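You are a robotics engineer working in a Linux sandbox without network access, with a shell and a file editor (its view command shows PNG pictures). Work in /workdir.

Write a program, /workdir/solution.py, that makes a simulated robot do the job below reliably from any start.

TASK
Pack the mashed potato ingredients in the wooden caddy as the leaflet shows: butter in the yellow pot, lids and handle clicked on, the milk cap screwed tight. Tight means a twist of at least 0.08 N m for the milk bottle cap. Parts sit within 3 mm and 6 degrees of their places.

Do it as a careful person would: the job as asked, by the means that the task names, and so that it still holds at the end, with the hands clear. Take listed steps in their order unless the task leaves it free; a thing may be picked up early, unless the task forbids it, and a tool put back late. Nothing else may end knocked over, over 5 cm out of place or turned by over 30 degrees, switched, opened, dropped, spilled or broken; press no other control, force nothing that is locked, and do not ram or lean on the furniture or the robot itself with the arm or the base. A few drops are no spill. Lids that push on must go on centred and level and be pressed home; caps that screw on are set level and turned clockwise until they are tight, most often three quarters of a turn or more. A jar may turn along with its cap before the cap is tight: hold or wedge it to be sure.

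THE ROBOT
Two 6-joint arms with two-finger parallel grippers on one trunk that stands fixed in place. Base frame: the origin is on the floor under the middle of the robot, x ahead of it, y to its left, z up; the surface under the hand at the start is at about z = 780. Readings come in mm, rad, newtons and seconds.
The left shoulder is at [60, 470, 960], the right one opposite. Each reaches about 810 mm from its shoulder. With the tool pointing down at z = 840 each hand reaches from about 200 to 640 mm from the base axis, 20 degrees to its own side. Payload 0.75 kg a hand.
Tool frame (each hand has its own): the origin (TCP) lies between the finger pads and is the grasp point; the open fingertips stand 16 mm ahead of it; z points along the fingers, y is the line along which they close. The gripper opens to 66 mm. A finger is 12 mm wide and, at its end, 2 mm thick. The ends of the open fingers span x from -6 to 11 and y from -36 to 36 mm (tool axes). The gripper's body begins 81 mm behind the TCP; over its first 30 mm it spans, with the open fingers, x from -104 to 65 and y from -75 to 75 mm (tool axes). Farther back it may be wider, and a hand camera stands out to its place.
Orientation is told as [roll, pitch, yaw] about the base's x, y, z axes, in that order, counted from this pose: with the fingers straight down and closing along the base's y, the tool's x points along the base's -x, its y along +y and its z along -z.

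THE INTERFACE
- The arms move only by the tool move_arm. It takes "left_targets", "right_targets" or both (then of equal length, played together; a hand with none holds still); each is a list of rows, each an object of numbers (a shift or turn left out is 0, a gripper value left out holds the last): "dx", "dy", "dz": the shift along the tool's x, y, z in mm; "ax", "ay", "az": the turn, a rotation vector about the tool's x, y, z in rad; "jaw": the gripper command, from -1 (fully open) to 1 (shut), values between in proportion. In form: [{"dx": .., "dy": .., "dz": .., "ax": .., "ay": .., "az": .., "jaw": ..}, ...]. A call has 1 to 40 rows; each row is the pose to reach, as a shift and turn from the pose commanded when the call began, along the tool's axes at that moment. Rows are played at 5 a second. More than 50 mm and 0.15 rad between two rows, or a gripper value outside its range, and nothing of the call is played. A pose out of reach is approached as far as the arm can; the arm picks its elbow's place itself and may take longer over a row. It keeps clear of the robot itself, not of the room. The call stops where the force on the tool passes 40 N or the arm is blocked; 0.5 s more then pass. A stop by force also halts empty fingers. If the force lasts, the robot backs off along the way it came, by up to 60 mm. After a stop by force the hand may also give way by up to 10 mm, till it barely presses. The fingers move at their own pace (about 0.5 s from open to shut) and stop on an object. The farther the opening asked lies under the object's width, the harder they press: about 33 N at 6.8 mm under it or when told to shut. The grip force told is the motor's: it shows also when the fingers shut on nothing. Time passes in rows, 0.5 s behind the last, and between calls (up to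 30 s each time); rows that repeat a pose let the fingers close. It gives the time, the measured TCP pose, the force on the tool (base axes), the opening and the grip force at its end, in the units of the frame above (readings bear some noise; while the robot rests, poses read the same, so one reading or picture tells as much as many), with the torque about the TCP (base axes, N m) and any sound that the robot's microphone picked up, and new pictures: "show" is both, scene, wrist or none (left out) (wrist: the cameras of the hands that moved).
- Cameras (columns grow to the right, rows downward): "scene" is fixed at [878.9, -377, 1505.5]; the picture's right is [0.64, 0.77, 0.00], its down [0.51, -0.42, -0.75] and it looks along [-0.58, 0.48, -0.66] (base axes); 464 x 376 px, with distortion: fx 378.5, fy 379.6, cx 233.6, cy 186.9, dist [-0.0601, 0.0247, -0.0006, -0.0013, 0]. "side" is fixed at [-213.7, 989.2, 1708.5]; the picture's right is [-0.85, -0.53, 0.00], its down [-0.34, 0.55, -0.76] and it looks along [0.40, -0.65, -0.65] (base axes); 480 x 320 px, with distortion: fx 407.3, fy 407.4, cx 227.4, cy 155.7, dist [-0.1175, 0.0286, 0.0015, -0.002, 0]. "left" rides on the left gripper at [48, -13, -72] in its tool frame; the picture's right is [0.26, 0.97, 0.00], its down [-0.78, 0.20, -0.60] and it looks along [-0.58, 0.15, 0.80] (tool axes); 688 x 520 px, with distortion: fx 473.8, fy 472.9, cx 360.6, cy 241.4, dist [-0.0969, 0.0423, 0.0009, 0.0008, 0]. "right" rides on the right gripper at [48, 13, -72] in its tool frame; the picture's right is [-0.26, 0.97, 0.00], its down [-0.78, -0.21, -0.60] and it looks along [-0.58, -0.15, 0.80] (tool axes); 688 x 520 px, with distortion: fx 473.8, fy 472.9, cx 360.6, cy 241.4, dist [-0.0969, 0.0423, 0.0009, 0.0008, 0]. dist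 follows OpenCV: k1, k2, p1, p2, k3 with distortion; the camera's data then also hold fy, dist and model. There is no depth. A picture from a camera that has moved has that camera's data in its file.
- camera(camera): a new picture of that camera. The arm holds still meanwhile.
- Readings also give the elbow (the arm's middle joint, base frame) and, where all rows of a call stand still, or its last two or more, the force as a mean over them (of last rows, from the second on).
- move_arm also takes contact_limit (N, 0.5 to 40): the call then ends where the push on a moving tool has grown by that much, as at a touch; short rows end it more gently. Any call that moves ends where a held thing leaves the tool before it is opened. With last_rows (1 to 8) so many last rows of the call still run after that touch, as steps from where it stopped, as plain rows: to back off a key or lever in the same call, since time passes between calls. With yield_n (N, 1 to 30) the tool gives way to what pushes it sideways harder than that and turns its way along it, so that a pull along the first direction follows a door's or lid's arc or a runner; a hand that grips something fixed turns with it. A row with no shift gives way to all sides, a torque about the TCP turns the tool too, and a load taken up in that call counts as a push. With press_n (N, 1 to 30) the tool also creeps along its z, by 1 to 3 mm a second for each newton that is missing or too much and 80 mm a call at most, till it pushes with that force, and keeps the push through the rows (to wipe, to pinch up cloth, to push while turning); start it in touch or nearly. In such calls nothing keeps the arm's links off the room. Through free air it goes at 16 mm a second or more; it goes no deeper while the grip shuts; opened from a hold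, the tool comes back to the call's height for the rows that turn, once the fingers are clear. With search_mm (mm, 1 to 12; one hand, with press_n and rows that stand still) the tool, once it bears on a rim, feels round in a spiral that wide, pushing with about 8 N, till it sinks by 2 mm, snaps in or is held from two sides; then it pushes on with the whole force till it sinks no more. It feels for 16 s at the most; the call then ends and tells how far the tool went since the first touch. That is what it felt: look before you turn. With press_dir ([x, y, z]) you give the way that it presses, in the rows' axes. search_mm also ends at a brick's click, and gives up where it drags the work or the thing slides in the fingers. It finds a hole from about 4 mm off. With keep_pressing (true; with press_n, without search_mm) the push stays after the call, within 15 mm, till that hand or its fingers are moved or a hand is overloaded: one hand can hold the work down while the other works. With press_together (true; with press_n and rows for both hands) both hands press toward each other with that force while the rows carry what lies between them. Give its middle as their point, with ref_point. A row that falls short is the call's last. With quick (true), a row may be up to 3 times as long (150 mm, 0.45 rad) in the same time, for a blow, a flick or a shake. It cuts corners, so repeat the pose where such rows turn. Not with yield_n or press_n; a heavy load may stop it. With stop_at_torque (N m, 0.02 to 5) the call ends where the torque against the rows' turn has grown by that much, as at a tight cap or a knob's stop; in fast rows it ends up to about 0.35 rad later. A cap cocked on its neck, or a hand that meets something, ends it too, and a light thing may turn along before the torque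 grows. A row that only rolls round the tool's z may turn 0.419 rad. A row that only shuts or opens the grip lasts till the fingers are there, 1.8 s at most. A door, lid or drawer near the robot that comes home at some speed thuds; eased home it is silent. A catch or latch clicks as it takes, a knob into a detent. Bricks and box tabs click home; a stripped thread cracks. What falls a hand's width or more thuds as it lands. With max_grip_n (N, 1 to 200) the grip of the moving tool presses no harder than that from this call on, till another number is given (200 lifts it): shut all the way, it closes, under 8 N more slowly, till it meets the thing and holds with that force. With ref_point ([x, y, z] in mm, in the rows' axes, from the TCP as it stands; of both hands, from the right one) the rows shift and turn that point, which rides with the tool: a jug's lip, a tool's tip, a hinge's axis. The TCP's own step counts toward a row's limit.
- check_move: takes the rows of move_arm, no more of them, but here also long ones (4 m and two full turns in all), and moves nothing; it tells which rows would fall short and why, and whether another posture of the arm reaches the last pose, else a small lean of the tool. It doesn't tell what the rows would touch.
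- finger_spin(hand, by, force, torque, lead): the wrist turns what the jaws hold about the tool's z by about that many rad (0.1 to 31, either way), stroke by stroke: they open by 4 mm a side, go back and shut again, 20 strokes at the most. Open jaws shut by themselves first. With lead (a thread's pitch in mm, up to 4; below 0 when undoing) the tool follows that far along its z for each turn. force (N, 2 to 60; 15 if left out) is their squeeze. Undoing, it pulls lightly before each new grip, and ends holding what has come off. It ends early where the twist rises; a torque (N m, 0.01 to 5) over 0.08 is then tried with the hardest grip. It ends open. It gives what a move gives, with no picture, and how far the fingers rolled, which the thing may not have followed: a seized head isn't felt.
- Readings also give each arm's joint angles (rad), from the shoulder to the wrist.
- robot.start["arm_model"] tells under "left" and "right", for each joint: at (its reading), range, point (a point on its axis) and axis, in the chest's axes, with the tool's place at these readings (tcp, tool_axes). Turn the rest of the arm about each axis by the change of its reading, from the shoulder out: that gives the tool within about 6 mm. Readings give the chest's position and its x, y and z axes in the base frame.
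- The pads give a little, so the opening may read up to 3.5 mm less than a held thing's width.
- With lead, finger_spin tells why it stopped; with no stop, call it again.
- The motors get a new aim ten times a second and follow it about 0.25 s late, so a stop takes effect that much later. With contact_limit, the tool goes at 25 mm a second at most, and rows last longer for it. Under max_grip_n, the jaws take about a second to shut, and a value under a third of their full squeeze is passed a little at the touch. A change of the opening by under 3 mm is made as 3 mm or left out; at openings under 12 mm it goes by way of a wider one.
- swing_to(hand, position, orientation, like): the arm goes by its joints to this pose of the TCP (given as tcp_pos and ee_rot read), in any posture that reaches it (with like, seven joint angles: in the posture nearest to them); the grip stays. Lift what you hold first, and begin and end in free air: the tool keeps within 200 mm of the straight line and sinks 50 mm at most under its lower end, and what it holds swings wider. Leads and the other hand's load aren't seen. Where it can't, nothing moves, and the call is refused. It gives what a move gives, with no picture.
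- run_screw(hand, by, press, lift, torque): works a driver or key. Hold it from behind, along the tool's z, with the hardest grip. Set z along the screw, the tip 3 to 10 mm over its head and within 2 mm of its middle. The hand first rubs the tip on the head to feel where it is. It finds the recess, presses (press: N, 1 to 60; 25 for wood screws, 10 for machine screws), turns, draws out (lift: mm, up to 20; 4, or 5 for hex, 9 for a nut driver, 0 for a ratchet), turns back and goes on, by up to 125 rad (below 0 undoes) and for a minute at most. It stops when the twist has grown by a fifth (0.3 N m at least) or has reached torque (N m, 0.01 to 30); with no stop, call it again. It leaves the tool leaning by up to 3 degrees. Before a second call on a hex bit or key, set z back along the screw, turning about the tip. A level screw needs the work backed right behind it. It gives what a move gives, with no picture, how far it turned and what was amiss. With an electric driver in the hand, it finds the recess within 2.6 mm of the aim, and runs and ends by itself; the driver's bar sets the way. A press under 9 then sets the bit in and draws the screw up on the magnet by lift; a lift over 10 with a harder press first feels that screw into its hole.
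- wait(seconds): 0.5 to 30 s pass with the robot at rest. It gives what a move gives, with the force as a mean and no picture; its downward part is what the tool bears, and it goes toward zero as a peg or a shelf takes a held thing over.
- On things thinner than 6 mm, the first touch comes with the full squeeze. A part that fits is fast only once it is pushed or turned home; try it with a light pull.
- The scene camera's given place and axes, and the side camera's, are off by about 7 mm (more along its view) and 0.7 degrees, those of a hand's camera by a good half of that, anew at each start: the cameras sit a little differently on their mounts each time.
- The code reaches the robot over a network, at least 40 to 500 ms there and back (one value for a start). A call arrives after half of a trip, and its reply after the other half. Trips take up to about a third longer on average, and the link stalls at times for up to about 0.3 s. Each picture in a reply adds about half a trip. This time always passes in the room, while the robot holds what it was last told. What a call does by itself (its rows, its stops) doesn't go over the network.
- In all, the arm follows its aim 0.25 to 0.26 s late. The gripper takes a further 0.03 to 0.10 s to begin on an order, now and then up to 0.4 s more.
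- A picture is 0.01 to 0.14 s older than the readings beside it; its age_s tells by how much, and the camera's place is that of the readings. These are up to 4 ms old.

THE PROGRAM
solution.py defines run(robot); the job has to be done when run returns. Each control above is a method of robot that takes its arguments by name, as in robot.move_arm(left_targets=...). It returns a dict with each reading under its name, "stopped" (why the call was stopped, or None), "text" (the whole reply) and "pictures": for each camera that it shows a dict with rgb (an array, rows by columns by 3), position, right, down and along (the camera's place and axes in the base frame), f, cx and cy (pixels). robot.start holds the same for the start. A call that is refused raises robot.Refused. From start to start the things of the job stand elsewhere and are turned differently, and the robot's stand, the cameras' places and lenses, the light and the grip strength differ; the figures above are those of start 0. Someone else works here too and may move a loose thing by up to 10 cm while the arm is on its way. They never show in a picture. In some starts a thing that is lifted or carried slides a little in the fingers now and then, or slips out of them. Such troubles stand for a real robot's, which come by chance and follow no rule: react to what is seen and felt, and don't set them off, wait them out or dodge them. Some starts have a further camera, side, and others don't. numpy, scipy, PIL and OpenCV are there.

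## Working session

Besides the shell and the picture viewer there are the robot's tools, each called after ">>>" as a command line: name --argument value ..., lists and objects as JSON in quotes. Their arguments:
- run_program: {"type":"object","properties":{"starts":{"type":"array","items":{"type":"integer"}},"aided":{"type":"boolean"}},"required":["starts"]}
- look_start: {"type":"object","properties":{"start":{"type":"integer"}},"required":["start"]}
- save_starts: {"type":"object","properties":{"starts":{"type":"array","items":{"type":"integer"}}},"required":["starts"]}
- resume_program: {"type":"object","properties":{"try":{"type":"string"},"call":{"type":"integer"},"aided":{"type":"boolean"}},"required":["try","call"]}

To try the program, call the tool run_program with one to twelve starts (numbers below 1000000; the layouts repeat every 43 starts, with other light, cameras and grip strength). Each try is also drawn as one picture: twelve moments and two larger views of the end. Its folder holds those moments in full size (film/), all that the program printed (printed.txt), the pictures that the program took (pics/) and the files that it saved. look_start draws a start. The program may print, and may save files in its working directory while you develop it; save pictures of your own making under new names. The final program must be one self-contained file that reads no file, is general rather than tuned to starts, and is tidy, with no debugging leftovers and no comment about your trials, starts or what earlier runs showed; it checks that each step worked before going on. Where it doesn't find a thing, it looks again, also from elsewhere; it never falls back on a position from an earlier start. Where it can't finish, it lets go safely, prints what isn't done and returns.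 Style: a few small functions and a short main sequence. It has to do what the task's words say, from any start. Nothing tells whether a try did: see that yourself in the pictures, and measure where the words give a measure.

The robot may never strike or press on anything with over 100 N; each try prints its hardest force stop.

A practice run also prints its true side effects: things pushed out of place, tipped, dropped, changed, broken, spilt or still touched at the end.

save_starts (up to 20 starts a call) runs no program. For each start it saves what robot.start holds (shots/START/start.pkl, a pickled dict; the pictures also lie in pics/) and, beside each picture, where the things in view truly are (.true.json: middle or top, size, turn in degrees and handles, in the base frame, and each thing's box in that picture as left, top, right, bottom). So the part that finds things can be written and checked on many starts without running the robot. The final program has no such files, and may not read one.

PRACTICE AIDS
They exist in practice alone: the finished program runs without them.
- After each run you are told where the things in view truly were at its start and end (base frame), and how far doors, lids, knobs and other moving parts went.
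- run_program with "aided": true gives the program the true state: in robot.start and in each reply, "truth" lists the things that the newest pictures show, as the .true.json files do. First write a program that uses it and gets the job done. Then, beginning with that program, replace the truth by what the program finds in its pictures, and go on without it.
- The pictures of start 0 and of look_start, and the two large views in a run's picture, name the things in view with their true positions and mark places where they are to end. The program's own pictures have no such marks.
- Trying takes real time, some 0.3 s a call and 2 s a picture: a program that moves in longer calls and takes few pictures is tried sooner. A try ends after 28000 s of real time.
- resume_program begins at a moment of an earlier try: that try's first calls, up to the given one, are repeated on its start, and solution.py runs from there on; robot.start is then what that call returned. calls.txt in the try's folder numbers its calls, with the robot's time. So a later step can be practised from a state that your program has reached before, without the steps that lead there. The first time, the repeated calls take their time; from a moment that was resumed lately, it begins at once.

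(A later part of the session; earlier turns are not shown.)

```bash
cd /workdir && cat src/c_view.py src/d_arm.py
```

```text
# ---------------------------------------------------------------- pictures

WOOD = np.array([0.16, -0.33, 5.1])
COLOURS = {  # log(red / green), log(blue / green) and log(green), less those of the board: middle and spread
    "green": ((-0.72, -0.36, -0.3), (0.22, 0.16, 0.8)), "blue": ((-0.66, 0.74, -0.5), (0.2, 0.2, 0.8)),
    "purple": ((0.2, 0.86, -0.8), (0.13, 0.2, 0.8)), "yellow": ((0.05, -1.15, 0), (0.12, 0.42, 0.8)),
    "red": ((0.88, 0.02, -1), (0.22, 0.16, 0.8)), "white": ((-0.12, 0.25, 0.15), (0.08, 0.14, 0.5)),
    "dark": ((-0.1, 0.25, -1.1), (0.1, 0.14, 0.4)), "butter": ((-0.1, -0.13, 0.3), (0.055, 0.13, 0.3)),
    "steel": ((-0.14, 0.3, -0.4), (0.09, 0.14, 0.8)),
}


class View:
    """One picture of a hand's camera, with the camera's pose and the fingers that stand in front of it."""

    def __init__(self, picture, mount, gap):
        self.rgb = picture["rgb"]
        self.size = np.array(self.rgb.shape[1::-1])
        self.focal = np.array([picture["f"], picture.get("fy", picture["f"])])
        self.centre = np.array([picture["cx"], picture["cy"]])
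        self.lens = np.array(picture.get("dist", np.zeros(5)))
        self.pose, self.mount, self.gap = np.eye(4), mount, gap
        self.fingers = finger_shape(gap)
        self.covers, self.wood, self.mask, self.maps = [], WOOD, 1, {}
        logs = np.log(cv2.GaussianBlur(self.rgb.astype(np.float32), (0, 0), 0.7) + 30)
        grey = logs.mean(2, keepdims=True)
        self.layers = np.dstack([0.6 * grey, 2 * (logs - grey)])
        logs = np.log(cv2.pyrDown(self.rgb.astype(np.float32)) + 8)
        self.tints = np.dstack([logs[..., ::2] - logs[..., 1:2], logs[..., 1]])

    def pixels(self, points):
        """Where points in the camera's frame fall in the picture."""
        x = points[..., :2] / np.maximum(points[..., 2:], 1e-3)
        r2 = np.minimum((x * x).sum(-1, keepdims=True), 4)
        k1, k2, p1, p2 = self.lens[:4]
        skew = 2 * (x[..., :1] * p2 + x[..., 1:] * p1)
        return (x * (1 + k1 * r2 + k2 * r2 * r2 + skew) + r2 * [p2, p1]) * self.focal + self.centre

    def frames(self, points):
        uv = self.pixels(points)
        return (points[..., 2] > 15) & ((uv > 4) & (uv < self.size - 5)).all(-1)

    def sees(self, points, bodies):
        """Which points lie in the picture, hidden neither by the fingers nor by the (shape, pose) pairs."""
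        seen = self.frames(apply(inverse(self.pose), points))
        for shape, T, grown in [(self.fingers, self.pose @ inverse(self.mount), 0.7)] + [(*b, -0.4) for b in bodies]:
            back = inverse(T)
            seen[seen] = ~shape.hides(apply(back, self.pose[:3, 3]), apply(back, points[seen]), grown)
        return seen

    def cells(self, points):
        """Rows and columns, in the maps of half size, of points in the camera's frame."""
        uv = np.clip(self.pixels(points) / 2 + 0.5, 0, self.size / 2 - 1).astype(int)
        return uv[..., 1], uv[..., 0]

    def sample(self, layer, points):
        return layer[self.cells(points)] * self.frames(points)

    def clear(self, bodies=()):
        """A map of half size: 0 where the fingers or the (shape, pose) pairs are, else 1."""
        mask = np.ones(self.tints.shape[:2], np.uint8)
        for shape, T in [(self.fingers, self.pose @ inverse(self.mount)), *bodies]:
            for solid in shape.solids:
                points = apply(inverse(self.pose) @ T, solid.dots(15) if shape is self.fingers else solid.corners)
                points = points[points[:, 2] > np.maximum(np.hypot(*points[:, :2].T) / 2, 5)]
                if len(points) > 2:
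                    cv2.fillConvexPoly(mask, cv2.convexHull((self.pixels(points) / 2).astype(np.int32)), 0)
        return cv2.erode(mask, np.ones((3, 3), np.uint8))

    @cached_property
    def edge_maps(self):
        """Maps of half size that tell, for eight directions, whether an edge that runs that way is near."""
        dx, dy = (cv2.Sobel(self.layers, -1, k, 1 - k, scale=0.25) for k in (1, 0))
        whole, maps = np.linalg.norm(np.dstack([dx, dy]), axis=2), []
        for angle in np.arange(8) * np.pi / 8:
            slope = np.linalg.norm(dy * np.float32(np.cos(angle)) - dx * np.float32(np.sin(angle)), axis=2)
            strong = np.clip(slope / 0.06 - 0.25, 0, 1) * (slope > 0.9 * whole)
            maps.append(cv2.pyrDown(cv2.dilate(cv2.blur(strong, (2, 2)), np.ones((5, 5), np.uint8))))
        return np.array(maps)

    def evidence(self, colour, points, tangents):
        """How much the picture has of a colour, or of an "edge" along the tangents, at points; and which it shows."""
        cells = self.cells(points)
        seen = self.frames(points) * self.mask[cells]
        if colour == "edge":
            along = tangents[..., :2] * points[..., 2:] - points[..., :2] * tangents[..., 2:]
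            ways = np.round(np.arctan2(along[..., 1], along[..., 0]) * 8 / np.pi).astype(int) % 8
            return self.edge_maps[(ways, *cells)], seen
        if colour not in self.maps:
            middle, width = COLOURS[colour]
            self.maps[colour] = np.exp(-0.5 * (((self.tints - self.wood - middle) / width) ** 2).sum(2))
        return self.maps[colour][cells], seen

    def balance(self, bodies):
        """Takes the board's colour as the measure for all others, if enough of it shows."""
        spots = corners(range(-105, 170, 15), [y for y in range(-410, 411, 15) if abs(y) > 140], [0])
        spots = spots[self.sees(spots, bodies)]
        tints = self.tints[self.cells(apply(inverse(self.pose), spots))]
        tints = tints[(np.abs(tints - WOOD) < (0.2, 0.22, 0.7)).all(1)]
        if len(tints) > 40:
            self.wood = np.median(tints, axis=0)

    def outline(self, T, edges):
        """Pixels and normals of edge samples whose frame is T, seen from the camera."""
        points = apply(T, edges[:, :3])
        uv = self.pixels(points)
        along = unit(self.pixels(points + 0.1 * edges[:, 3:] @ T[:3, :3].T) - uv)
        return uv, along[:, ::-1] * [1, -1]

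    def steps(self, uv, normals, reach):
        """The five strongest steps of colour along each normal: their offsets and strengths."""
        offsets = np.arange(-reach - 2, reach + 3)
        profile = 0
        for aside in range(-2, 3):
            at = (uv[:, None] + offsets[:, None] * normals[:, None] + aside * normals[:, None, ::-1] * [1, -1])
            profile += cv2.remap(self.layers, at.astype(np.float32), None, cv2.INTER_LINEAR,
                                 borderMode=cv2.BORDER_REPLICATE) / 5
        slope = np.linalg.norm(profile[:, 2:] - profile[:, :-2], axis=2)
        a, b, c = slope[:, :-2], slope[:, 1:-1], slope[:, 2:]
        peaks = np.where((b >= a) & (b > c), b, 0)
        exact = offsets[2:-2] + np.clip(0.5 * (a - c) / np.minimum(a - 2 * b + c, -1e-6), -0.5, 0.5)
        best = np.argsort(-peaks, axis=1)[:, :5]
        return np.take_along_axis(exact, best, 1), np.take_along_axis(peaks, best, 1)


class Match:
    """The edges of a shape that one view shows, with the steps of colour near them."""

    def __init__(self, view, shape, T, bodies, width, hidden=True):
        self.view = view
        edges = shape.edges(apply(inverse(T), view.pose[:3, 3]))
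        points = apply(T, edges[:, :3])
        seen = view.sees(points, [(shape, T)] + bodies) if hidden else view.frames(apply(inverse(view.pose), points))
        self.points = edges[seen, :3]
        if seen.any():
            self.uv, self.normals = view.outline(inverse(view.pose) @ T, edges[seen])
            self.offsets, self.strengths = view.steps(self.uv, self.normals, int(2 + 1.8 * width))

    def misses(self, T):
        """The Jacobian for a twist in the shape's frame, and the ways (pixels) to the steps with their weights."""
        own = inverse(self.view.pose) @ T
        points = apply(own, self.points)
        uv = self.view.pixels(points)
        gradient = np.stack([((self.view.pixels(points + 0.01 * axis) - uv) * self.normals).sum(1) * 100
                             for axis in own[:3, :3].T], axis=1)
        misses = self.offsets - ((uv - self.uv) * self.normals).sum(1, keepdims=True)
        return np.c_[gradient, np.cross(self.points, gradient)], misses, np.minimum(self.strengths / 0.1, 1) ** 2


def descend(J, misses, weights, twists, middle, prior, width):
    """One step of a robust fit from each twist: the new twists, the old ones' merits and what the edges tell."""
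    misses = misses - (twists @ J.T)[..., None]
    merits = weights * np.exp(-0.5 * (misses / width) ** 2)
    misses, merits = np.take_along_axis(misses, merits.argmax(2)[..., None], 2)[..., 0], merits.max(2)
    weighted = J.T * (merits / (width ** 2 + 2 * misses ** 2))[:, None]
    pull = weighted @ misses[..., None] + prior @ (middle - twists)[..., None]
    return twists + np.linalg.solve(weighted @ J + prior, pull)[..., 0], merits.mean(1), weighted @ J


class Fit:
    """The pose near a guess at which a shape's edges best lie on those of the views; widths are in pixels."""

    def __init__(self, shape, guess, doubt, views, bodies=(), widths=(4, 2, 1), start=None, hidden=True, tries=0):
        self.pose, prior = guess if start is None else start, np.linalg.inv(doubt)
        self.count, self.quality, self.knowledge = 0, 0.0, np.zeros((6, 6))
        for k, width in enumerate(widths):
            matches = [Match(view, shape, self.pose, list(bodies) + view.covers, width, hidden) for view in views]
            matches = [match for match in matches if len(match.points)]
            if not matches:
                break
            rows = list(map(np.concatenate, zip(*(match.misses(self.pose) for match in matches))))
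            twists, narrowing = np.zeros((1, 6)), [width] * 4
            if tries and k == 0:
                twists = np.random.default_rng(0).multivariate_normal(twists[0], doubt, tries)
                narrowing = np.geomspace(max(width / 3, 2), 1, 8)
            for near in narrowing:
                twists, merits, told = descend(*rows, twists, to_twist(inverse(self.pose) @ guess), prior, near)
            best = np.argmax(merits - 0.003 * ((twists @ prior) * twists).sum(1))
            self.pose = self.pose @ from_twist(twists[best])
            self.count, self.quality, self.knowledge = len(rows[0]), merits[best], told[best]
        self.doubt = np.linalg.inv(self.knowledge + prior)


# ---------------------------------------------------------------- the arms

CADDY_GUESS = np.array([420.0, 0, 792])
SLACK = np.array([2.0, 20.0, 6.0, 2.5, 3.0, 4.0]) / 1000
ERROR_SIZES = np.array([40, 40, 8, 0.012, 0.012, 0.08, 0.04, 0.04, 0.06, 0.06, 0.07, 1, 1, 1.5, 0.004, 0.004])
VIEW_NOISE = spread(0.4, 0.4, 0.5, 0.0015, 0.0015, 0.001)


class Arm:
    """An arm in terms of its read joint angles, and the errors that lead from these to its true pose."""

    def __init__(self, robot, hand):
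        self.robot, self.hand, self.side = robot, hand, 1 if hand == "left" else -1
        model = robot.start["arm_model"][hand]
        points = np.array(model["point"] + [model["tcp"]])[[1, 3, 5, 7]]
        self.shoulder = points[0] + robot.start["chest position"]
        self.lengths = np.linalg.norm(np.diff(points, axis=0), axis=1)
        self.base, self.errors, self.error_doubt = pose(self.shoulder - CADDY_GUESS), np.zeros(16), spread(*ERROR_SIZES)
        self.sightings, self.lag, self.held, self.grasp = [], np.zeros(6), None, np.eye(4)
        self.joints, self.other = None, None
        self.home = self.solve(pose([200, 0, 150], DOWN))
        self.read(robot.start)
        picture = robot.start["pictures"][hand]
        axes = Rotation.from_matrix(np.array([picture[key] for key in ("right", "down", "along")]).T).as_matrix()
        self.mount = inverse(self.tool) @ pose(picture["position"] - CADDY_GUESS, axes)
        self.view = View(picture, self.mount, self.gap)

    def read(self, reply):
        axes = Rotation.from_euler("xyz", reply[self.hand + "_ee_rot"]).as_matrix() @ DOWN
        joints = self.solve(pose(reply[self.hand + "_tcp_pos"] - self.shoulder, axes))
        if self.joints is not None:
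            self.lag = self.lag - (joints - self.joints)
        self.joints, self.gap, self.reply = joints, reply[self.hand + "_finger_gap"], reply

    def call(self, rows, **options):
        reply = self.robot.move_arm(**{self.hand + "_targets": rows}, **options)
        self.read(reply)
        self.other.read(reply)
        return reply

    # kinematics

    def chain(self, q):
        """The tool's pose from the shoulder, for joint angles counted from the arm standing straight up."""
        swivel = turn(q[0] * Z)
        upper, fore = swivel @ turn(q[1] * Y), swivel @ turn((q[1] + q[2]) * Y)
        tool = fore @ turn(q[3] * Z) @ turn(q[4] * Y) @ turn(q[5] * Z)
        return pose(self.lengths @ [upper[:, 2], fore[:, 2], tool[:, 2]], tool)

    def solve(self, T):
        a, b, c = self.lengths
        wrist = T[:3, 3] - c * T[:3, 2]
        elbow = np.arccos(np.clip((wrist @ wrist - a * a - b * b) / (2 * a * b), -1, 1))
        swivel = np.arctan2(wrist[1], wrist[0])
        lean = np.arctan2(np.hypot(*wrist[:2]), wrist[2]) - np.arctan2(b * np.sin(elbow), a + b * np.cos(elbow))
        R = (turn(swivel * Z) @ turn((lean + elbow) * Y)).T @ T[:3, :3]
        return np.array([swivel, lean, elbow, np.arctan2(R[1, 2], R[0, 2]), np.arccos(np.clip(R[2, 2], -1, 1)),
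                         np.arctan2(R[2, 1], -R[2, 0])])

    def true(self, q, errors=None):
        e = self.errors if errors is None else errors
        return self.base @ pose(e[:3], turn([e[3], e[4], 0])) @ self.chain(q + e[5:11]) @ from_twist([*e[11:], 0])

    def angles(self, T):
        """The readings at which the tool truly is at T."""
        e = self.errors
        root = self.base @ pose(e[:3], turn([e[3], e[4], 0]))
        return self.solve(inverse(root) @ T @ inverse(from_twist([*e[11:], 0]))) - e[5:11]

    @property
    def tool(self):
        return self.true(self.joints)

    def forearm(self, q):
        wrist = self.true(q) @ pose(-self.lengths[2] * Z)
        return wrist @ pose(axes=(turn(q[3] * Z) @ turn(q[4] * Y) @ turn(q[5] * Z)).T)

    @property
    def bodies(self):
        return [(PALM + finger_shape(round(self.gap)), self.tool), (FOREARM, self.forearm(self.joints))]

    def dots(self, q):
        """Points on the forearm, the hand and what it holds."""
        own = [PALM_DOTS, finger_dots(round(self.gap))] + ([apply(self.grasp, self.held.dots)] if self.held else [])
        return np.vstack([apply(self.true(q), np.vstack(own)), apply(self.forearm(q), FOREARM_DOTS)])

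    def room(self, q):
        """How far (rad) a posture lies inside the joints' ranges and away from the stretched arm and wrist."""
        elbow = min(q[2], q[2] + self.errors[7])
        return min(elbow - 0.3, 2.8 - q[2], 1.38 - q[1], 2.2 - abs(q[0]), 1.5 - abs(q[3]), q[4] - 0.3,
                   2.15 - q[4], 2.95 - abs(q[5]))

    # calibration

    def learn(self, camera, knowledge):
        """Takes in where the camera truly is and fits the arm's errors to all such sightings."""
        weight = knowledge @ np.linalg.inv(np.eye(6) + in_outer_frame(camera, VIEW_NOISE) @ knowledge)
        self.sightings.append((self.joints, inverse(camera @ inverse(self.mount)), weight))
        for _ in range(3 if len(self.sightings) < 5 else 1):
            normal = np.diag(ERROR_SIZES ** -2.0)
            pull = -normal @ self.errors
            for q, back, weight in self.sightings:
                J = slopes(lambda e: self.true(q, e), self.errors, ERROR_SIZES / 1000)
                miss = to_twist(self.true(q) @ back)
                weighted = J.T @ weight / (1 + (len(self.sightings) > 4) * (miss @ weight @ miss) / 30)
                normal, pull = normal + weighted @ J, pull - weighted @ miss
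            self.errors, self.error_doubt = self.errors + np.linalg.solve(normal, pull), np.linalg.inv(normal)

    def camera_doubt(self):
        J = slopes(lambda e: self.true(self.joints, e), self.errors, ERROR_SIZES / 1000)
        return J @ self.error_doubt @ J.T + in_outer_frame(self.tool @ self.mount, VIEW_NOISE)

    def snap(self):
        view = View(self.call([{}], show="wrist")["pictures"][self.hand], self.mount, self.gap)
        view.pose, self.view = self.tool @ self.mount, view
        return view

    # motion

    def play(self, path, gap=None, relax=True, **options):
        """Plays postures as rows. Each joint's aim leads by its friction's slack and ends in the slack's middle."""
        start, way, aims = self.joints, np.zeros(6), []
        for last, q in zip([start] + path, path):
            way = np.clip(way + (q - last) / 0.001, -1, 1)
            aims.append(q + way * SLACK)
        aims += [aims[-1], aims[-1], path[-1]] if relax else []
        back = inverse(self.chain(start + self.lag))
        rows = [dict(zip(("dx", "dy", "dz", "ax", "ay", "az"), map(float, to_twist(back @ self.chain(q))))) for q in aims]
        if gap is not None:
            rows = [dict(row, jaw=float(np.clip(1 - 2 * gap / OPEN, -1, 1))) for row in rows]
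        self.lag = aims[-1] - start
        stopped = self.call(rows, **options)["stopped"]
        self.lag = np.clip(np.where(np.abs(way) > 0.9, aims[-1] - path[-1], self.lag), -SLACK, SLACK) * (not stopped)
        return not stopped

    def follow(self, path, **options):
        return all(self.play(path[k:k + 24], **options) for k in range(0, len(path), 24))

    def arc(self, start, goal, pace=1.0):
        """A smooth way through joint space."""
        poses = [self.chain(start + share * (goal - start)) for share in np.linspace(0, 1, 9)]
        moves = np.array([to_twist(inverse(A) @ B) for A, B in zip(poses, poses[1:])])
        worst = max(np.linalg.norm(moves[:, :3], axis=1).max() / 36, np.linalg.norm(moves[:, 3:], axis=1).max() / 0.11)
        t = np.linspace(0, 1, int(8 * 1.3 * worst / pace) + 3)[1:]
        eased = t - 0.3 * np.sin(2 * np.pi * t) / (2 * np.pi)
        return [start + share * (goal - start) for share in eased]

    def straight(self, T, step):
        """A straight way for the tool, in rows of so many mm."""
        start = self.tool
        move = to_twist(inverse(start) @ T)
        n = int(max(np.linalg.norm(move[:3]), 300 * np.linalg.norm(move[3:])) / step) + 1
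        return [self.angles(between(start, T, k / n)) for k in range(1, n + 1)]

    def reach(self, T, step=6, **options):
        return self.follow(self.straight(T, step), **options)

    def trim(self, T, tolerance, lever=30, tries=5):
        """Corrects the tool's pose till it is that near to T sideways, a lever's length from the tool too."""
        for _ in range(tries):
            miss = to_twist(inverse(pose(T[:3, 3])) @ self.tool @ inverse(pose(axes=T[:3, :3])))
            if np.hypot(*miss[:2]) + lever * abs(miss[5]) < tolerance and abs(miss[2]) < 2:
                return True
            self.play([self.angles(shifted(T, np.clip(miss[2], -1.5, 1.5) * Z))])
        return False

    def set_jaws(self, gap, **options):
        self.call([{"jaw": float(np.clip(1 - 2 * gap / OPEN, -1, 1))}] * 3, **options)
```

```bash
cd /workdir && cat src/e_find.py src/f_move.py src/g_survey.py
```

```text
# ---------------------------------------------------------------- finding the caddy

def climb(scores, start, doubt, rounds=7, tries=150, seed=0):
    """The pose near start that scores best, by sampling ever more narrowly from a Gaussian."""
    random, root = np.random.default_rng(seed), np.linalg.cholesky(doubt)
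    middle, width = np.zeros(6), np.full(6, 1.3)
    for _ in range(rounds):
        draws = middle + width * random.normal(size=(tries, 6))
        costs = 0.002 * (draws ** 2).sum(1) - scores(start @ np.array([from_twist(root @ z) for z in draws]))
        elite = draws[np.argsort(costs)[:tries // 8]]
        middle, width = elite.mean(0), 0.7 * elite.std(0) + 0.3 * width
    return start @ from_twist(root @ middle)


def caddy_scores(view, poses):
    """How well each pose of the caddy puts red-brown inside its outline and pale wood around it."""
    clear = view.clear()
    red = (np.clip(view.tints[..., 0], 0.2, 0.6) - 0.4) * 5 * clear
    pale = np.clip(-6 * view.tints[..., 1], 0, 1) * np.maximum(-red, 0) - np.maximum(red, 0)
    inner = np.vstack(frame((-76, 76), (-113, 113), WALL_TOP, 10) + frame((-45, 45), (-80, 80), WALL_TOP, 16))[:, :3]
    outer = np.vstack(frame((-86, 86), (-123, 123), 0, 10) + frame((-84, 84), (-121, 121), WALL_TOP, 10))[:, :3]
    body, scores = block((-81, 81), (-118, 118), (-1, WALL_TOP + 1)), []
    for T in inverse(view.pose) @ poses:
        around = outer[~body.hides(inverse(T)[:3, 3], outer)]
        scores.append(view.sample(red, apply(T, inner)).mean() + view.sample(pale, apply(T, around)).mean())
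    return np.array(scores) / 2


def fit_mount(arm, views):
    """Finds how the camera sits on the hand from the fingers in its pictures."""
    for view in views:
        view.pose = arm.mount
    shape, doubt = finger_shape(views[0].gap), in_outer_frame(arm.mount, spread(2.5, 2.5, 5, 0.008, 0.008, 0.008))
    starts = [pose(arm.mount[:3, :3] @ c) for c in corners((-3, 0, 3), (-3, 0, 3), (0,))]
    fits = [Fit(shape, T, doubt, views, widths=(14, 8, 4, 2, 1, 1), hidden=False) for T in starts]
    best = max(fits, key=lambda fit: fit.quality)
    arm.mount = inverse(best.pose) @ arm.mount
    for view in views:
        view.mount, view.pose = arm.mount, arm.tool @ arm.mount
    arm.mq = best.quality
    return best.quality > 0.4


def locate(arm, view, bodies, tries=1):
    """Corrects the view's pose by the edges of the caddy and board, and lets the arm learn from it."""
    doubt = arm.camera_doubt()
    fits = [Fit(SCENE, np.eye(4), doubt, [view], bodies, (3, 2, 1))]
    if np.trace(in_outer_frame(inverse(pose(view.pose[:3, 3] + 300 * view.pose[:3, 2])), doubt)[:3, :3]) > 12:
        for seed in range(tries):
            start = climb(partial(caddy_scores, view), np.eye(4), doubt, seed=seed)
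            fits.append(Fit(SCENE, np.eye(4), doubt, [view], bodies, (10, 8, 6, 4, 3, 2, 1, 1), start))
    fit = max(fits, key=lambda fit: fit.quality)
    view.quality = fit.quality, fit.count, [round(f.quality, 2) for f in fits]
    if fit.quality < 0.56 or fit.count < 40:
        return False
    view.pose = inverse(fit.pose) @ view.pose
    arm.learn(view.pose, fit.knowledge)
    return True


def search_caddy(view):
    """The caddy's rough pose in the frame of the view's pose."""
    poses = np.array([pose([x, y, 0], turn(yaw * Z))
                      for x, y, yaw in product(range(-208, 209, 16), range(-256, 257, 16), (-0.2, 0, 0.2))])
    best = poses[caddy_scores(view, poses).argmax()]
    return climb(partial(caddy_scores, view), best, spread(8, 8, 3, 1e-4, 1e-4, 0.1), 4, 80)


def camera_pose(arm, target, distance, heading, dip):
    """The tool's pose at which the camera looks at target from that far, along a heading and so far below level."""
    along = turn(heading * Z) @ turn(dip * Y) @ X
    right = turn(heading * Z) @ Y
    camera = pose(target - distance * along, np.array([right, np.cross(along, right), along]).T)
    return camera @ pose(axes=turn(-0.13 * X)) @ inverse(arm.mount)


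# ---------------------------------------------------------------- finding the parts

def marks(part):
    """Samples of a round part that faces the camera with its x: rows of point, normal and tangent, by colour."""
    found = {"edge": []}
    for r0, z0, r1, z1, colour in part.paint:
        angles = np.arange(0, 6, np.pi / 3) if z0 == z1 else np.linspace(-0.9, 0.9, 4)
        for (r, z), angle in product(((r0, z0), (r1, z1)), angles):
            out = turn(angle * Z) @ X
            found.setdefault(colour, []).append([r * out + z * Z, unit((z1 - z0) * out + (r0 - r1) * Z), 0 * Z])
    for (r, z), angle in product(part.rims, np.arange(0, 6, np.pi / 6)):
        out, end = turn(angle * Z) @ X, float(z > part.height - 1) - float(z < 3)
        found["edge"].append([r * out + z * Z, out + end * Z, np.cross(Z, out)])
    radius, top = part.profile[1]
    for z, side in product(np.arange(6, top, 10), (1, -1)):
        found["edge"].append([[0, side * radius, z], X, Z])
    return {colour: np.array(rows, float) for colour, rows in found.items()}


def part_scores(part, views, poses):
    """How well the colours and edges in the views bear out each pose of a round part, from 0 to 1."""
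    samples = marks(part)
    sums = {colour: np.zeros((2, len(poses))) for colour in samples}
    for view in views:
        own = (inverse(view.pose) @ poses).astype(np.float32)
        chosen = view.frames(own[:, :3, 3] + own[:, :3, 2] * part.height / 2)
        feet, axes = own[chosen, :3, 3], own[chosen, :3, 2]
        across = unit(np.cross(feet, axes))
        R = np.stack([np.cross(across, axes), across, axes], axis=1)
        for colour, rows in samples.items():
            points, normals, tangents = (rows[:, k].astype(np.float32) @ R for k in range(3))
            points += feet[:, None]
            facing = (unit(points) * normals).sum(-1) < (0.25 * (colour == "edge") - 0.1)
            values, seen = view.evidence(colour, points, tangents)
            sums[colour][:, chosen] += (values * seen * facing).sum(1), (seen * facing).sum(1)
    means = [total / (count + 0.3 * len(samples[colour])) for colour, (total, count) in sums.items()]
    return np.sqrt(means[0] * np.prod(means[1:], axis=0) ** (1 / len(means[1:])))


def ground(points):
    """The height of what lies under the points."""
    x, y = points[..., 0], points[..., 1]
    on_board = (x > BOARD_X[0]) & (x < BOARD_X[1]) & (np.abs(y) < BOARD_Y[1])
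    return np.where((np.abs(x) < 72) & (np.abs(y) < 109), FLOOR, np.where(on_board, 0, TABLE))


def rests(part, ys, lying):
    """Poses in which a round part can rest between two values of y: upright or astride the board's edge, or lying."""
    radius, found = part.profile[0][0], []

    def add(axes, feet):
        poses = np.tile(pose(axes=axes), (len(feet), 1, 1))
        poses[:, :3, 3] = feet
        found.append(poses[(feet[:, 1] > min(ys)) & (feet[:, 1] < max(ys))])

    step = 7 if lying else 4
    spots = np.dstack(np.meshgrid(np.arange(-170, 200, step), np.arange(min(ys), max(ys), step), 0)).reshape(-1, 3)
    spots = spots + np.outer(ground(spots), Z)
    if lying:
        for heading in np.arange(0, 6.2, np.pi / 9):
            axes = turn(heading * Z) @ turn(np.pi / 2 * Y)
            add(axes, spots + radius * Z - axes[:, 2] * part.height / 2)
        return np.vstack(found)
    add(np.eye(3), spots)
    for edge, over in product(frame(BOARD_X, BOARD_Y, 0, 4), np.arange(-0.1 * radius, radius, 3)):
        along = edge[0, 3:]
        axes = turn(np.arcsin(min(-TABLE / (radius + over), 0.7)) * along)
        add(axes, edge[:, :3] + over * axes @ np.cross(along, Z))
    return np.vstack(found)


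def rest_doubt(T, sideways):
    """How far a resting part's pose may lie from a guess."""
    if T[2, 2] > 0.995:
        return spread(sideways, sideways, 0.6, 0.006, 0.006, 0.3)
    return spread(sideways, sideways, sideways, 0.1, 0.1, 0.01)


def refit(part, guess, views, bodies, sideways):
    """The best fit of a part's edges near a guess."""
    widths = (6, 4, 2, 1) if sideways > 2 else (3, 2, 1)
    spins = np.arange(0, 1.5, 0.26) if isinstance(part, Cube) else [0]
    fits = [Fit(part.shape, guess @ pose(axes=turn(spin * Z)), rest_doubt(guess, sideways), views, bodies, widths)
            for spin in spins]
    return max(fits, key=lambda fit: fit.quality)


def best_rest(part, views, bodies, ys, lying):
    """The score and pose of the best place for a part in the views."""
    poses = rests(part, ys, lying)
    scores = np.concatenate([part_scores(part, views, poses[k:k + 8000]) for k in range(0, len(poses), 8000)])
    middles, found = poses[:, :3, 3] + poses[:, :3, 2] * part.height / 2, []
    for _ in range(20):
        k = scores.argmax()
        if clearance(apply(poses[k], part.dots), bodies) > -4:
            T = climb(partial(part_scores, part, views), poses[k], rest_doubt(poses[k], 2), 3, 64)
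            fit = refit(part, T, views, bodies, 2)
            found.append((np.sqrt(part_scores(part, views, fit.pose[None])[0] * fit.quality), fit.pose))
        scores[(np.linalg.norm(middles - middles[k], axis=1) < 15) & (poses[:, :3, 2] @ poses[k, :3, 2] > 0.97)] = 0
        if len(found) == 4:
            break
    return max(found, key=first, default=(0, None))


# ---------------------------------------------------------------- moving about

class Trouble(Exception):
    """A step did not work out."""


class Bench:
    """The two arms and the parts, as far as they are known."""

    def __init__(self, robot):
        self.robot, (self.caddy, *self.parts) = robot, kit()
        self.touched = False
        self.arms = [Arm(robot, "left"), Arm(robot, "right")]
        self.arms[0].other, self.arms[1].other = self.arms[::-1]

    def things(self, *ignored):
        """The parts that lie about, as (shape, pose) pairs."""
        held = [arm.held for arm in self.arms]
        return [part.body for part in [self.caddy, *self.parts] if part.pose is not None and part not in (*ignored, *held)]

    def obstacles(self, *ignored):
        return [(BOARD, np.eye(4)), (ROOM, np.eye(4))] + self.things(*ignored)


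def cheapest(options, surcharge):
    """Of sorted (cost, option) pairs, the one that costs least with its surcharge."""
    best = np.inf, None
    for cost, option in options:
        if cost >= best[0]:
            break
        best = min(best, (cost + surcharge(option), option), key=first)
    return best


def raised(arm, q, height):
    """A posture above q with the tool at that height, drawn in towards the shoulder as far as reach demands."""
    T = arm.true(q)
    inward = unit((arm.base[:3, 3] - T[:3, 3]) * [1, 1, 0])
    for pull in (0, 15, 35, 60, 100, 150):
        above = arm.angles(shifted(T, max(height - T[2, 3], 0) * Z + pull * inward))
        if arm.room(above) >= min(arm.room(q) - 0.01, 0.05):
            return above
    return q


def route(bench, arm, goal):
    """Postures that lead to the goal at the least height that keeps clear of everything, or None."""
    bodies = bench.obstacles() + arm.other.bodies
    margin = min(clearance(arm.dots(q), bodies) for q in (arm.joints, goal)) - 1.5
    for detour, height in product(([], [arm.home]), (-100, 80, 110, 140, 170, 210, 260, 330)):
        stops = [arm.joints, raised(arm, arm.joints, height), *detour, raised(arm, goal, height), goal]
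        way = [q for a, b in zip(stops, stops[1:]) for q in arm.arc(a, b)]
        if all(clearance(arm.dots(q), bodies) > margin for q in way[len(way) // 2:] + way[:len(way) // 2]):
            return stops[1:]
    return None


def travel(bench, arm, goal):
    stops = route(bench, arm, goal)
    if stops is None:
        raise Trouble(f"the {arm.hand} hand finds no free way")
    for stop in stops:
        if np.abs(stop - arm.joints).max() > 0.03 or stop is goal:
            if not arm.follow(arm.arc(arm.joints, stop)):
                raise Trouble(f"the {arm.hand} hand was stopped: {arm.reply['stopped']}")


def park(bench, arm):
    if np.abs(arm.home - arm.joints).max() > 0.1:
        travel(bench, arm, arm.home)


def aim(bench, arm, target, distance, heading, dip=1.1, sights=np.zeros((0, 3)), covers=()):
    """Brings the camera near a wanted view of the target, where it sees the sights; headings count to the other side."""
    bodies, view = bench.obstacles() + arm.other.bodies, copy(arm.view)

    def surcharge(q):
        if arm.room(q) < 0.02 or clearance(arm.dots(q), bodies) < 15:
            return np.inf
        view.pose = arm.true(q) @ arm.mount
        return 5 * (~view.sees(sights, [*covers, *arm.other.bodies])).sum() / max(len(sights), 1)

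    changes = product(np.arange(-1.6, 1.7, 0.2), np.arange(-0.5, 0.31, 0.1), (0.9, 1, 1.15, 1.3, 1.5))
    options = [(abs(swing) + 1.5 * abs(nod) + 3 * abs(scale - 1),
                arm.angles(camera_pose(arm, np.array(target), distance * scale, swing - arm.side * heading, dip + nod)))
               for swing, nod, scale in changes]
    q = cheapest(sorted(options, key=first), surcharge)[1]
    if q is None:
        raise Trouble(f"the {arm.hand} hand cannot look at {np.round(target)}")
    travel(bench, arm, q)


def track(bench, view):
    """Follows the caddy, which slides when it is touched, and with it all that is packed."""
    packed = [bench.caddy] + [part for part in bench.parts if part.packed]
    back = inverse(bench.caddy.pose)
    shape = sum((part.shape.moved(back @ part.pose) for part in packed), Shape())
    doubt = spread(3, 3, 1, 0.004, 0.004, 0.02) if bench.touched else spread(1, 1, 1, 0.004, 0.004, 0.004)
    fit = Fit(shape, levelled(bench.caddy.pose, 0), doubt, [view], bench.things(*packed), (10, 3, 2, 1), tries=100)
    view.tracked = fit.quality, fit.count, to_twist(back @ fit.pose) * [1, 1, 1, 57, 57, 57]
    if fit.quality < 0.5 or fit.count < 40:
        return False
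    for part in packed:
        part.pose = fit.pose @ back @ part.pose
    bench.touched = bench.touched and np.trace(fit.doubt[:2, :2]) > 0.5
    return True


def look(arm):
    """A new picture, with what the hands hide in it."""
    view = arm.snap()
    view.covers = arm.other.bodies
    return view


def find_caddy(bench, arm):
    """Finds the camera's mount and the caddy, from one view after another until one fits."""
    views = [arm.view]
    for distance, heading in ((470, 0.9), (400, 0.6), (430, 1.1), (380, 0.2), (450, 0.7), (350, 0.9)):
        aim(bench, arm, (0, 0, 0), distance, heading)
        views.append(arm.snap())
        arm.base = inverse(search_caddy(views[-1])) @ arm.base
        if len(views) > 2 and fit_mount(arm, views) and locate(arm, views[-1], [], 3):
            return
    raise Trouble(f"the {arm.hand} camera does not find the caddy")


# ---------------------------------------------------------------- surveying the table

SURVEY = [((0, 0), 340, 0.0), ((0, 20), 330, 1.5), ((0, 190), 370, 0.7), ((10, 320), 390, 1.5), ((-10, 440), 370, 1.3),
          ((-40, 420), 380, 0.0), ((-30, 230), 380, 0.0), ((60, 380), 370, 0.6)]
EASIEST_FIRST = ["lid", "pot", "cube", "bottle", "cap", "shaker", "top"]


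def survey(bench, arm):
    """Pictures of the caddy and of the arm's own side of the table."""
    park(bench, arm.other)
    views = []
    for (x, y), distance, heading in SURVEY:
        aim(bench, arm, (x, arm.side * y, 0), distance, heading, 1.15)
        views.append(look(arm))
        if not any(part.packed for part in bench.parts):
            locate(arm, views[-1], bench.things(bench.caddy))
        views[-1].balance([bench.caddy.body])
    return views


def seek(bench, part, views, ys):
    """The score and pose of the likeliest place for a part between two values of y."""
    for view in views:
        view.mask = view.clear(bench.things(part, bench.caddy))
    bodies = bench.things(part) + [(BOARD, np.eye(4))]
    best = best_rest(part, views, bodies, ys, False)
    if best[0] < 0.6 and part.height > 40:
        best = max(best, best_rest(part, views, bodies, ys, True), key=first)
    return best


def find_parts(bench, arm):
    """Surveys one side of the table for the parts whose places aren't known."""
    views = survey(bench, arm)
    lost = [part for part in bench.parts if part.pose is None and part.side == arm.side]
    for part in sorted(lost, key=lambda part: (EASIEST_FIRST.index(part.kind), part.name)):
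        score, T = seek(bench, part, views, (-20 * arm.side, 540 * arm.side))
        part.score = score
        if score > 0.4:
            part.pose = T
```

```bash
cd /workdir && cat src/h_grip.py src/i_carry.py devlog.py t_a.py t_b.py s1.py tr.py
```

```text
# ---------------------------------------------------------------- choosing a grip

def reaches(arm, twins, grip, rise):
    """Pairs of a cost and one of a part's twin poses at which the arm can hold it by this grip, cheapest first."""
    found = []
    for twin in twins:
        tool = twin @ grip
        q = arm.angles(tool)
        room = arm.room(q) > 0 and min(arm.room(q), arm.room(arm.angles(shifted(tool, rise * Z))))
        if room > 0:
            found.append((2 * (1 + tool[2, 2]) + 0.1 * q[3] ** 2 + 0.04 * q[5] ** 2 + 10 * max(0.35 - room, 0) ** 2, twin))
    return sorted(found, key=first)


def crowding(arm, part, T, grip, gap, bodies):
    """A cost for how near the hand comes to other things when it takes or leaves the part at T."""
    tool, fingers = T @ grip, finger_dots(round(min(gap, OPEN)))
    tools = [tool, tool @ pose(-20 * Z), tool @ pose(-45 * Z), shifted(tool, 20 * Z)]
    blades = np.vstack([apply(T, fingers) for T in tools])
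    hand = np.vstack([apply(T, PALM_DOTS) for T in tools] + [apply(arm.forearm(arm.angles(tool)), FOREARM_DOTS)])
    if (blades[:, 2] - ground(blades)).min() < -0.5:
        return np.inf
    free = min(clearance(blades[blades[:, 2] > ground(blades) + 7], bodies, 7),
               clearance(hand, bodies + [(part.shape, T)], 20) / 2 - 2)
    return 1.5 / free - 1.5 / 7 if free > 0.5 else np.inf


def stance(bench, arm, part, start, goal):
    """The cost of the best way for an arm to carry a part, and that way: grip, twin of start and twin of goal."""
    bodies, options, best = bench.obstacles(part, part.seat if isinstance(part, Cube) else None), [], (np.inf, None)
    for cost, grip in part.grips():
        picks = reaches(arm, spins(start, part.spin_steps[0]), grip, 20)
        drops = picks and reaches(arm, spins(goal, part.spin_steps[1]), grip, part.depth + 8)
        if drops:
            options.append((cost + picks[0][0] + drops[0][0], cost, grip, picks, drops))
    for bound, cost, grip, picks, drops in sorted(options, key=first):
        if bound >= best[0]:
            break
        pick = cheapest(picks, lambda T: crowding(arm, part, T, grip, part.width + 14, bodies))
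        if cost + pick[0] + drops[0][0] < best[0]:
            drop = cheapest(drops, lambda T: crowding(arm, part, T, grip, part.width + 7, bodies))
            best = min(best, (cost + pick[0] + drop[0], (grip, pick[1], drop[1])), key=first)
    return best


# ---------------------------------------------------------------- taking and leaving parts

def hover(bench, arm, part, grip):
    """Brings the open hand over the part, where its camera sees it well."""
    bodies, lead = bench.obstacles(), part.height - part.hold + 28
    for back, aside in product((lead, lead + 20, lead - 12), (15, 0, 30, -15)):
        q = arm.angles(part.pose @ grip @ pose([aside, 0, -back]))
        if arm.room(q) > 0 and clearance(arm.dots(q), bodies) > 4:
            return travel(bench, arm, q)
    raise Trouble(f"the {arm.hand} hand cannot get over the {part.name}")


def pick(bench, arm, part, grip):
    arm.set_jaws(OPEN, max_grip_n=part.squeeze)
    hover(bench, arm, part, grip)
    view = look(arm)
    doubt = rest_doubt(part.pose, 3) if isinstance(part, Round) else spread(2, 1, 1, .005, .005, .005)
    fit = Fit(part.shape, part.pose, doubt + spread(0, 0, 1.5, 0, 0, 0), [view], bench.obstacles(part), (12, 3, 2, 1), tries=100)
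    print(' pick', part.name, 'q %.2f n %d' % (fit.quality, fit.count), to_twist(inverse(part.pose) @ fit.pose) * [1, 1, 1, 57, 57, 57])
    part.pose = fit.pose
    tool = part.pose @ grip
    arm.reach(tool @ pose(-(part.height - part.hold + 12) * Z), gap=part.width + 14)
    arm.trim(tool @ pose(-(part.height - part.hold + 12) * Z), 1.5)
    arm.reach(tool, 4)
    arm.trim(tool, 1.2)
    before = arm.tool
    arm.set_jaws(0)
    print('   gap %.1f' % arm.gap, 'miss', to_twist(inverse(tool) @ before)[:3], to_twist(inverse(tool) @ arm.tool) * [1, 1, 1, 57, 57, 57])
    if abs(arm.gap + 1.5 - part.width) > 3.5:
        raise Trouble(f"the fingers missed the {part.name}")
    grasp = inverse(arm.tool) @ part.pose
    centre = apply(grasp, apply(grip, PAD))
    level = np.cross(grasp[:3, :3] @ grip[:3, 1], Y) * ([1, 0, 1] if isinstance(part, (Divider, Cube)) else 0)
    arm.held, arm.grasp = part, pose(centre * [1, 0, 1], turn(level * np.ones(3))) @ pose(-centre) @ grasp
    arm.reach(shifted(arm.tool, 20 * Z if isinstance(part, Round) else 30 * Z), 4)


def in_hand(bench, arm):
    """Measures how the held part sits in the fingers."""
    part, view = arm.held, look(arm)
    tool = view.pose @ inverse(arm.mount)
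    doubt = in_outer_frame(inverse(arm.grasp) @ pose(PAD), spread(2, 0.4, 1.5, 0.02, 0.04, 0.01))
    fit = Fit(part.shape, tool @ arm.grasp, doubt, [view], bench.things(), (12, 3, 2, 1), tries=100)
    grasp = inverse(arm.tool) @ fit.pose
    print('   in hand q %.2f n %d' % (fit.quality, fit.count), to_twist(inverse(tool @ arm.grasp) @ fit.pose) * [1, 1, 1, 57, 57, 57], 'view %.2f %d' % view.quality[:2], to_twist(inverse(arm.tool) @ tool)[:3])
    if fit.quality > 0.5 and fit.count > 15:
        arm.grasp = grasp


def release(bench, arm):
    part = arm.held
    arm.set_jaws(part.width + 7)
    part.pose, arm.held = arm.tool @ arm.grasp, None
    arm.reach(arm.tool @ pose(-(part.height - part.hold + 20) * Z), 4)


def watch(bench, arm, doubt):
    """Lets the other hand's camera measure where the caddy is and how the part sits in this hand."""
    part, view = arm.held, look(arm.other)
    guess = arm.tool @ arm.grasp
    fit = Fit(part.shape, guess, doubt, [view], bench.things(), (10, 3, 2, 1), tries=100)
    if fit.quality > 0.5 and fit.count > 15:
        arm.grasp = inverse(arm.tool) @ fit.pose
    view.covers.append((part.shape, arm.tool @ arm.grasp))
    track(bench, view)
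    print('   watch q %.2f n %d' % (fit.quality, fit.count), np.round(to_twist(inverse(guess) @ fit.pose) * [1, 1, 1, 57, 57, 57], 1), 'caddy %.2f %d' % view.tracked[:2], np.round(view.tracked[2], 1))
    view.items = [(part.name, fit.pose), ('caddy', bench.caddy.pose)]


def askew(part, along, near, far):
    """A divider's pose in its goal's frame, from a shift along it and the (across, height) of its two ends."""
    (across, height), (yaw, pitch) = np.add(near, far) / 2, np.subtract(near, far) / (2 * part.half)
    return pose([along, across, height + RIB_TOP], turn([0, -pitch, yaw]))


def slot_in(bench, arm, part):
    """Works a divider into its grooves, one place after the other, each by a steep sweep across the groove."""
    for attempt in range(10):
        watch(bench, arm, spread(1.5, 1, 1.5, 0.015, 0.04, 0.012))
        goal = min(spins(part.goal, np.pi), key=lambda T: T[:3, 0] @ (T - arm.base)[:3, 3])
        now = inverse(goal) @ arm.tool @ arm.grasp
        flip = pose(axes=turn(np.pi * (now[0, 0] < 0) * Z))
        ends = apply(now @ flip, np.outer([part.half, 0, -part.half], X))
        near, middle, far = ends[:, 2] - RIB_TOP
        way = 1.8 * (-1) ** attempt
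        print('   ends', np.round(ends[0] - [part.half, 0, RIB_TOP], 1), np.round(ends[2] - [-part.half, 0, RIB_TOP], 1))
        if max(near, far) < -2:
            return True
        if not part.slots[0] and middle > 10:
            sweep = (-way / 2, (-way, 15), (-way, 15)), (way / 2, (way, 5), (way, 5))
        elif near > -2.5:
            sweep = (-1.7, (-way, 3), (0, 6)), (-1.7, (way, -8), (0, 6))
        else:
            sweep = (1, (0, -6), (-way, 3)), (2.5, (0, -6), (way, -9))
        start, end = (goal @ askew(part, *stop) @ flip @ inverse(arm.grasp) for stop in sweep)
        arm.reach(start, 3)
        arm.trim(start, 1.2, 60, 3)
        print('      start miss', np.round(to_twist(inverse(start @ arm.grasp) @ arm.tool @ arm.grasp) * [1, 1, 1, 57, 57, 57], 1))
        arm.play([arm.angles(between(start, end, share)) for share in np.linspace(0, 1, 11)[1:]])
        bench.touched = True
    return False
import pickle, numpy as np
class Logged:
    def __init__(s,robot):
        s._r=robot; s.Refused=robot.Refused; s.start=robot.start; s._f=open('log.pkl','wb'); s._put("start",{},robot.start); s.n=0; s.n0=0; s.start0=robot.start
    def _put(s,name,kw,o):
        d={k:v for k,v in o.items() if k!='pictures'}
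        d['pictures']={c:{**{k:v for k,v in p.items() if k!='rgb'},'sig':p['rgb'][::40,::40].copy()} for c,p in o.get('pictures',{}).items()}
        pickle.dump((name,kw,d),s._f); s._f.flush()
    def note(s,**kw):
        pickle.dump(('note',kw,{}),s._f); s._f.flush()
    def __getattr__(s,name):
        f=getattr(s._r,name)
        def call(**kw):
            o=f(**kw); s.n+=1; s._put(name,kw,o); return o
        return call


def dev_start(robot):
    import time
    np.set_printoptions(suppress=True, precision=2, linewidth=200)
    robot = Logged(robot); snap = Arm.snap; robot.views = []
    def keep(arm):
        v = snap(arm); robot.views.append((v, dict(hand=arm.hand, q=arm.joints, call=robot.n, tag=getattr(robot, 'tag', None) if 'tag' in robot.__dict__ else None, tool=arm.tool, held=arm.held and arm.held.name, grasp=arm.grasp))); return v
    Arm.snap = keep
    return robot


def dev_end(robot, bench):
    out = [dict(d, pose=v.pose, mount=v.mount, gap=v.gap, quality=getattr(v, "quality", None), items=getattr(v, "items", [])) for v, d in robot.views]
    pickle.dump((out, [(a.base, a.errors, a.mount, a.sightings) for a in bench.arms]), open('views.pkl', 'wb'))


def save(robot, bench, label):
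    P = bench.parts
    bench.extra = bench.caddy.pose, [p.packed for p in P], bench.touched
    state = dict(start={k: v for k, v in robot.start0.items()}, parts=[p.pose for p in P], extra=getattr(bench, 'extra', None),
                 arms=[{k: (P.index(v) if k == 'held' and v else v) for k, v in vars(a).items() if k not in ('robot', 'reply', 'other', 'view')} for a in bench.arms])
    pickle.dump(state, open('ck_%s_%d.pkl' % (label.replace(' ', '_'), robot.n + robot.n0), 'wb'))


def restore(robot, run, call):
    import glob
    state = pickle.load(open(glob.glob('/workdir/runs/%s*/ck_*_%d.pkl' % (run, call))[0], 'rb'))
    now, robot.start = robot.start, state['start']
    robot.start0, robot.n0 = state['start'], call
    bench = Bench(robot)
    for p, T in zip(bench.parts, state['parts']): p.pose = T
    for a, d in zip(bench.arms, state['arms']):
        d.pop('play', 0); vars(a).update(d); a.held = None if d['held'] is None else bench.parts[d['held']]
        if a.hand + '_tcp_pos' in now: a.read(now)
    if state['extra']:
        bench.caddy.pose, packed, bench.touched = state['extra']
        for p, k in zip(bench.parts, packed): p.packed = k
    for a in bench.arms: a.view.mount = a.mount
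    return bench


def truth_of(reply, origin):
    return {t['name']: (np.array(t['centre']) - origin, t['tilt'], t['yaw']) for t in reply.get('truth', [])}


def state(arm, goal, label=''):
    r = arm.reply; h = arm.hand
    print('   %-8s' % label, np.round(to_twist(inverse(goal) @ arm.tool @ arm.grasp) * [1, 1, 1, 57, 57, 57], 1), 'F', np.round(r[h + '_force']), 'gap %.1f' % arm.gap, ' '.join(l for l in r['text'].split('\n') if not l.startswith(('left', 'right', 'time', 'chest', 'truth')))[:200])


def log_moves(robot):
    play = Arm.play; robot.moves = []
    def logged(arm, path, *a, **k):
        start, lag = arm.joints, arm.lag
        ok = play(arm, path, *a, **k)
        robot.moves.append((arm.hand, start, lag, np.array(path), arm.joints, k, arm.held and arm.held.name, arm.reply['time']))
        pickle.dump(robot.moves, open('moves.pkl', 'wb'))
        return ok
    Arm.play = logged


def true_of(arm, name, origin):
    return [(np.array(t['centre']) - origin, t['tilt'], t['yaw']) for t in arm.reply.get('truth', []) if t['name'] == name]


def run(robot):
    robot = dev_start(robot); bench = Bench(robot)
    try:
        for arm in bench.arms: arm.follow(arm.arc(arm.joints, arm.solve(pose([200, 0, 150], DOWN))))
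        for arm in bench.arms:
            robot.tag = 'first'; find_caddy(bench, arm); robot.tag = 'survey'
            find_parts(bench, arm); park(bench, arm)
        print([round(float(getattr(p, 'score', 0)), 2) for p in bench.parts])
        save(robot, bench, 'surveyed'); robot.tag = 'work'
        part = bench.parts[0]; arm = bench.arms[1]
        grip, part.pose, goal = stance(bench, arm, part, part.pose, part.goal)[1]
        pick(bench, arm, part, grip)
        above = shifted(goal, (part.depth + 8) * Z)
        travel(bench, arm, arm.angles(above @ inverse(arm.grasp)))
        in_hand(bench, arm)
        save(robot, bench, 'above')
    finally:
        dev_end(robot, bench)


def run(robot):
    robot = dev_start(robot); bench = restore(robot, '013', 67)
    log_moves(robot)
    try:
        arm = bench.arms[1]; eye = bench.arms[0]
        for part in bench.parts[:3]:
            park(bench, eye)
            grip, part.pose, goal = stance(bench, arm, part, part.pose, part.goal)[1]
            pick(bench, arm, part, grip)
            travel(bench, arm, arm.angles(shifted(goal, (part.depth + 8) * Z) @ inverse(arm.grasp)))
            sights = apply(shifted(goal, 25 * Z), corners(np.linspace(-part.half, part.half, 7), [0], [0, 19, 38]))
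            aim(bench, eye, goal[:3, 3] + 25 * Z, 270, 0.9 if part.slots[0] else 0.5, 0.85, sights)
            save(robot, bench, 'above ' + part.name)
            if not slot_in(bench, arm, part): break
            goal = min(spins(part.goal, np.pi), key=lambda T: np.abs(T - arm.tool @ arm.grasp).sum())
            arm.reach(shifted(goal, -4 * Z) @ inverse(arm.grasp), 3); state(arm, goal, 'down')
            release(bench, arm); part.packed = True; part.pose = goal
            print('   TRUE', true_of(arm, part.name.replace('left ', '').replace('right ', ''), [418, -50, 792]))
            save(robot, bench, 'done ' + part.name)
    finally:
        dev_end(robot, bench)
from dv import *
import sys
r=sys.argv[1]; V=views(r); K={p.name:p for p in kit()}
idx=[int(a) for a in sys.argv[2:]]
ims=[]; sc=2 if len(idx)==1 else 1
for i in idx:
    v=V[i]; items=[(BOARD,np.eye(4),(0,255,0))]
    for sh,T in v.info.get('items',[]): items.append((K[sh].shape,T,(255,0,255)))
    if v.info['held']: items.append((K[v.info['held']].shape,v.pose@inverse(v.mount)@v.info['grasp'],(0,255,255)))
    ims.append(draw(v,items,sc,r=9)[::-1,::-1].copy())
mont(ims,'v/a.png',min(len(ims),2 if len(ims)<5 else 3),1 if len(ims)<5 else .67,idx)
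print(len(V))
import json,glob,numpy as np,collections
def truth(s):
    d={}
    for f in sorted(glob.glob('/workdir/shots/%d/pics/*.true.json'%s)):
        for t in json.load(open(f))['things']:
            d[(t['name'],tuple(t['centre']))]=t
    return list(d.values())
NOM={'cream cheese pot':(-67,205),'celery leaves pot':(-67,290),'garlic pot':(-67,375),'green pot lid':(23,205),'butter cube':(23,290),'butter pot':(23,375),'yellow pot lid':(113,205),'purple pot lid':(113,290),'blue pot lid':(113,375),'small milk bottle':(-57,-195),'milk bottle cap':(-72,-265),'salt shaker':(-12,-320),'pepper shaker':(-12,-382)}
def origin(s):
    return np.array([t for t in truth(s) if t['name']=='long divider'][0]['centre'])+[-142,280,-19]
if __name__=='__main__':
  for s in range(30):
    T=truth(s); o=origin(s); out=[]
    for t in T:
        c=np.array(t['centre'])-o
        if t['name'] in NOM and (np.hypot(*(c[:2]-NOM[t['name']]))>30 or t['tilt']>3): out.append('%s(%d,%d,%d%s)'%(t['name'].replace('small ','').replace(' pot lid','L').replace('milk bottle cap','cap').split()[0][:7],*c,' t%d'%t['tilt'] if t['tilt'] else ''))
    print(s,o[:2].astype(int),' '.join(out))
```

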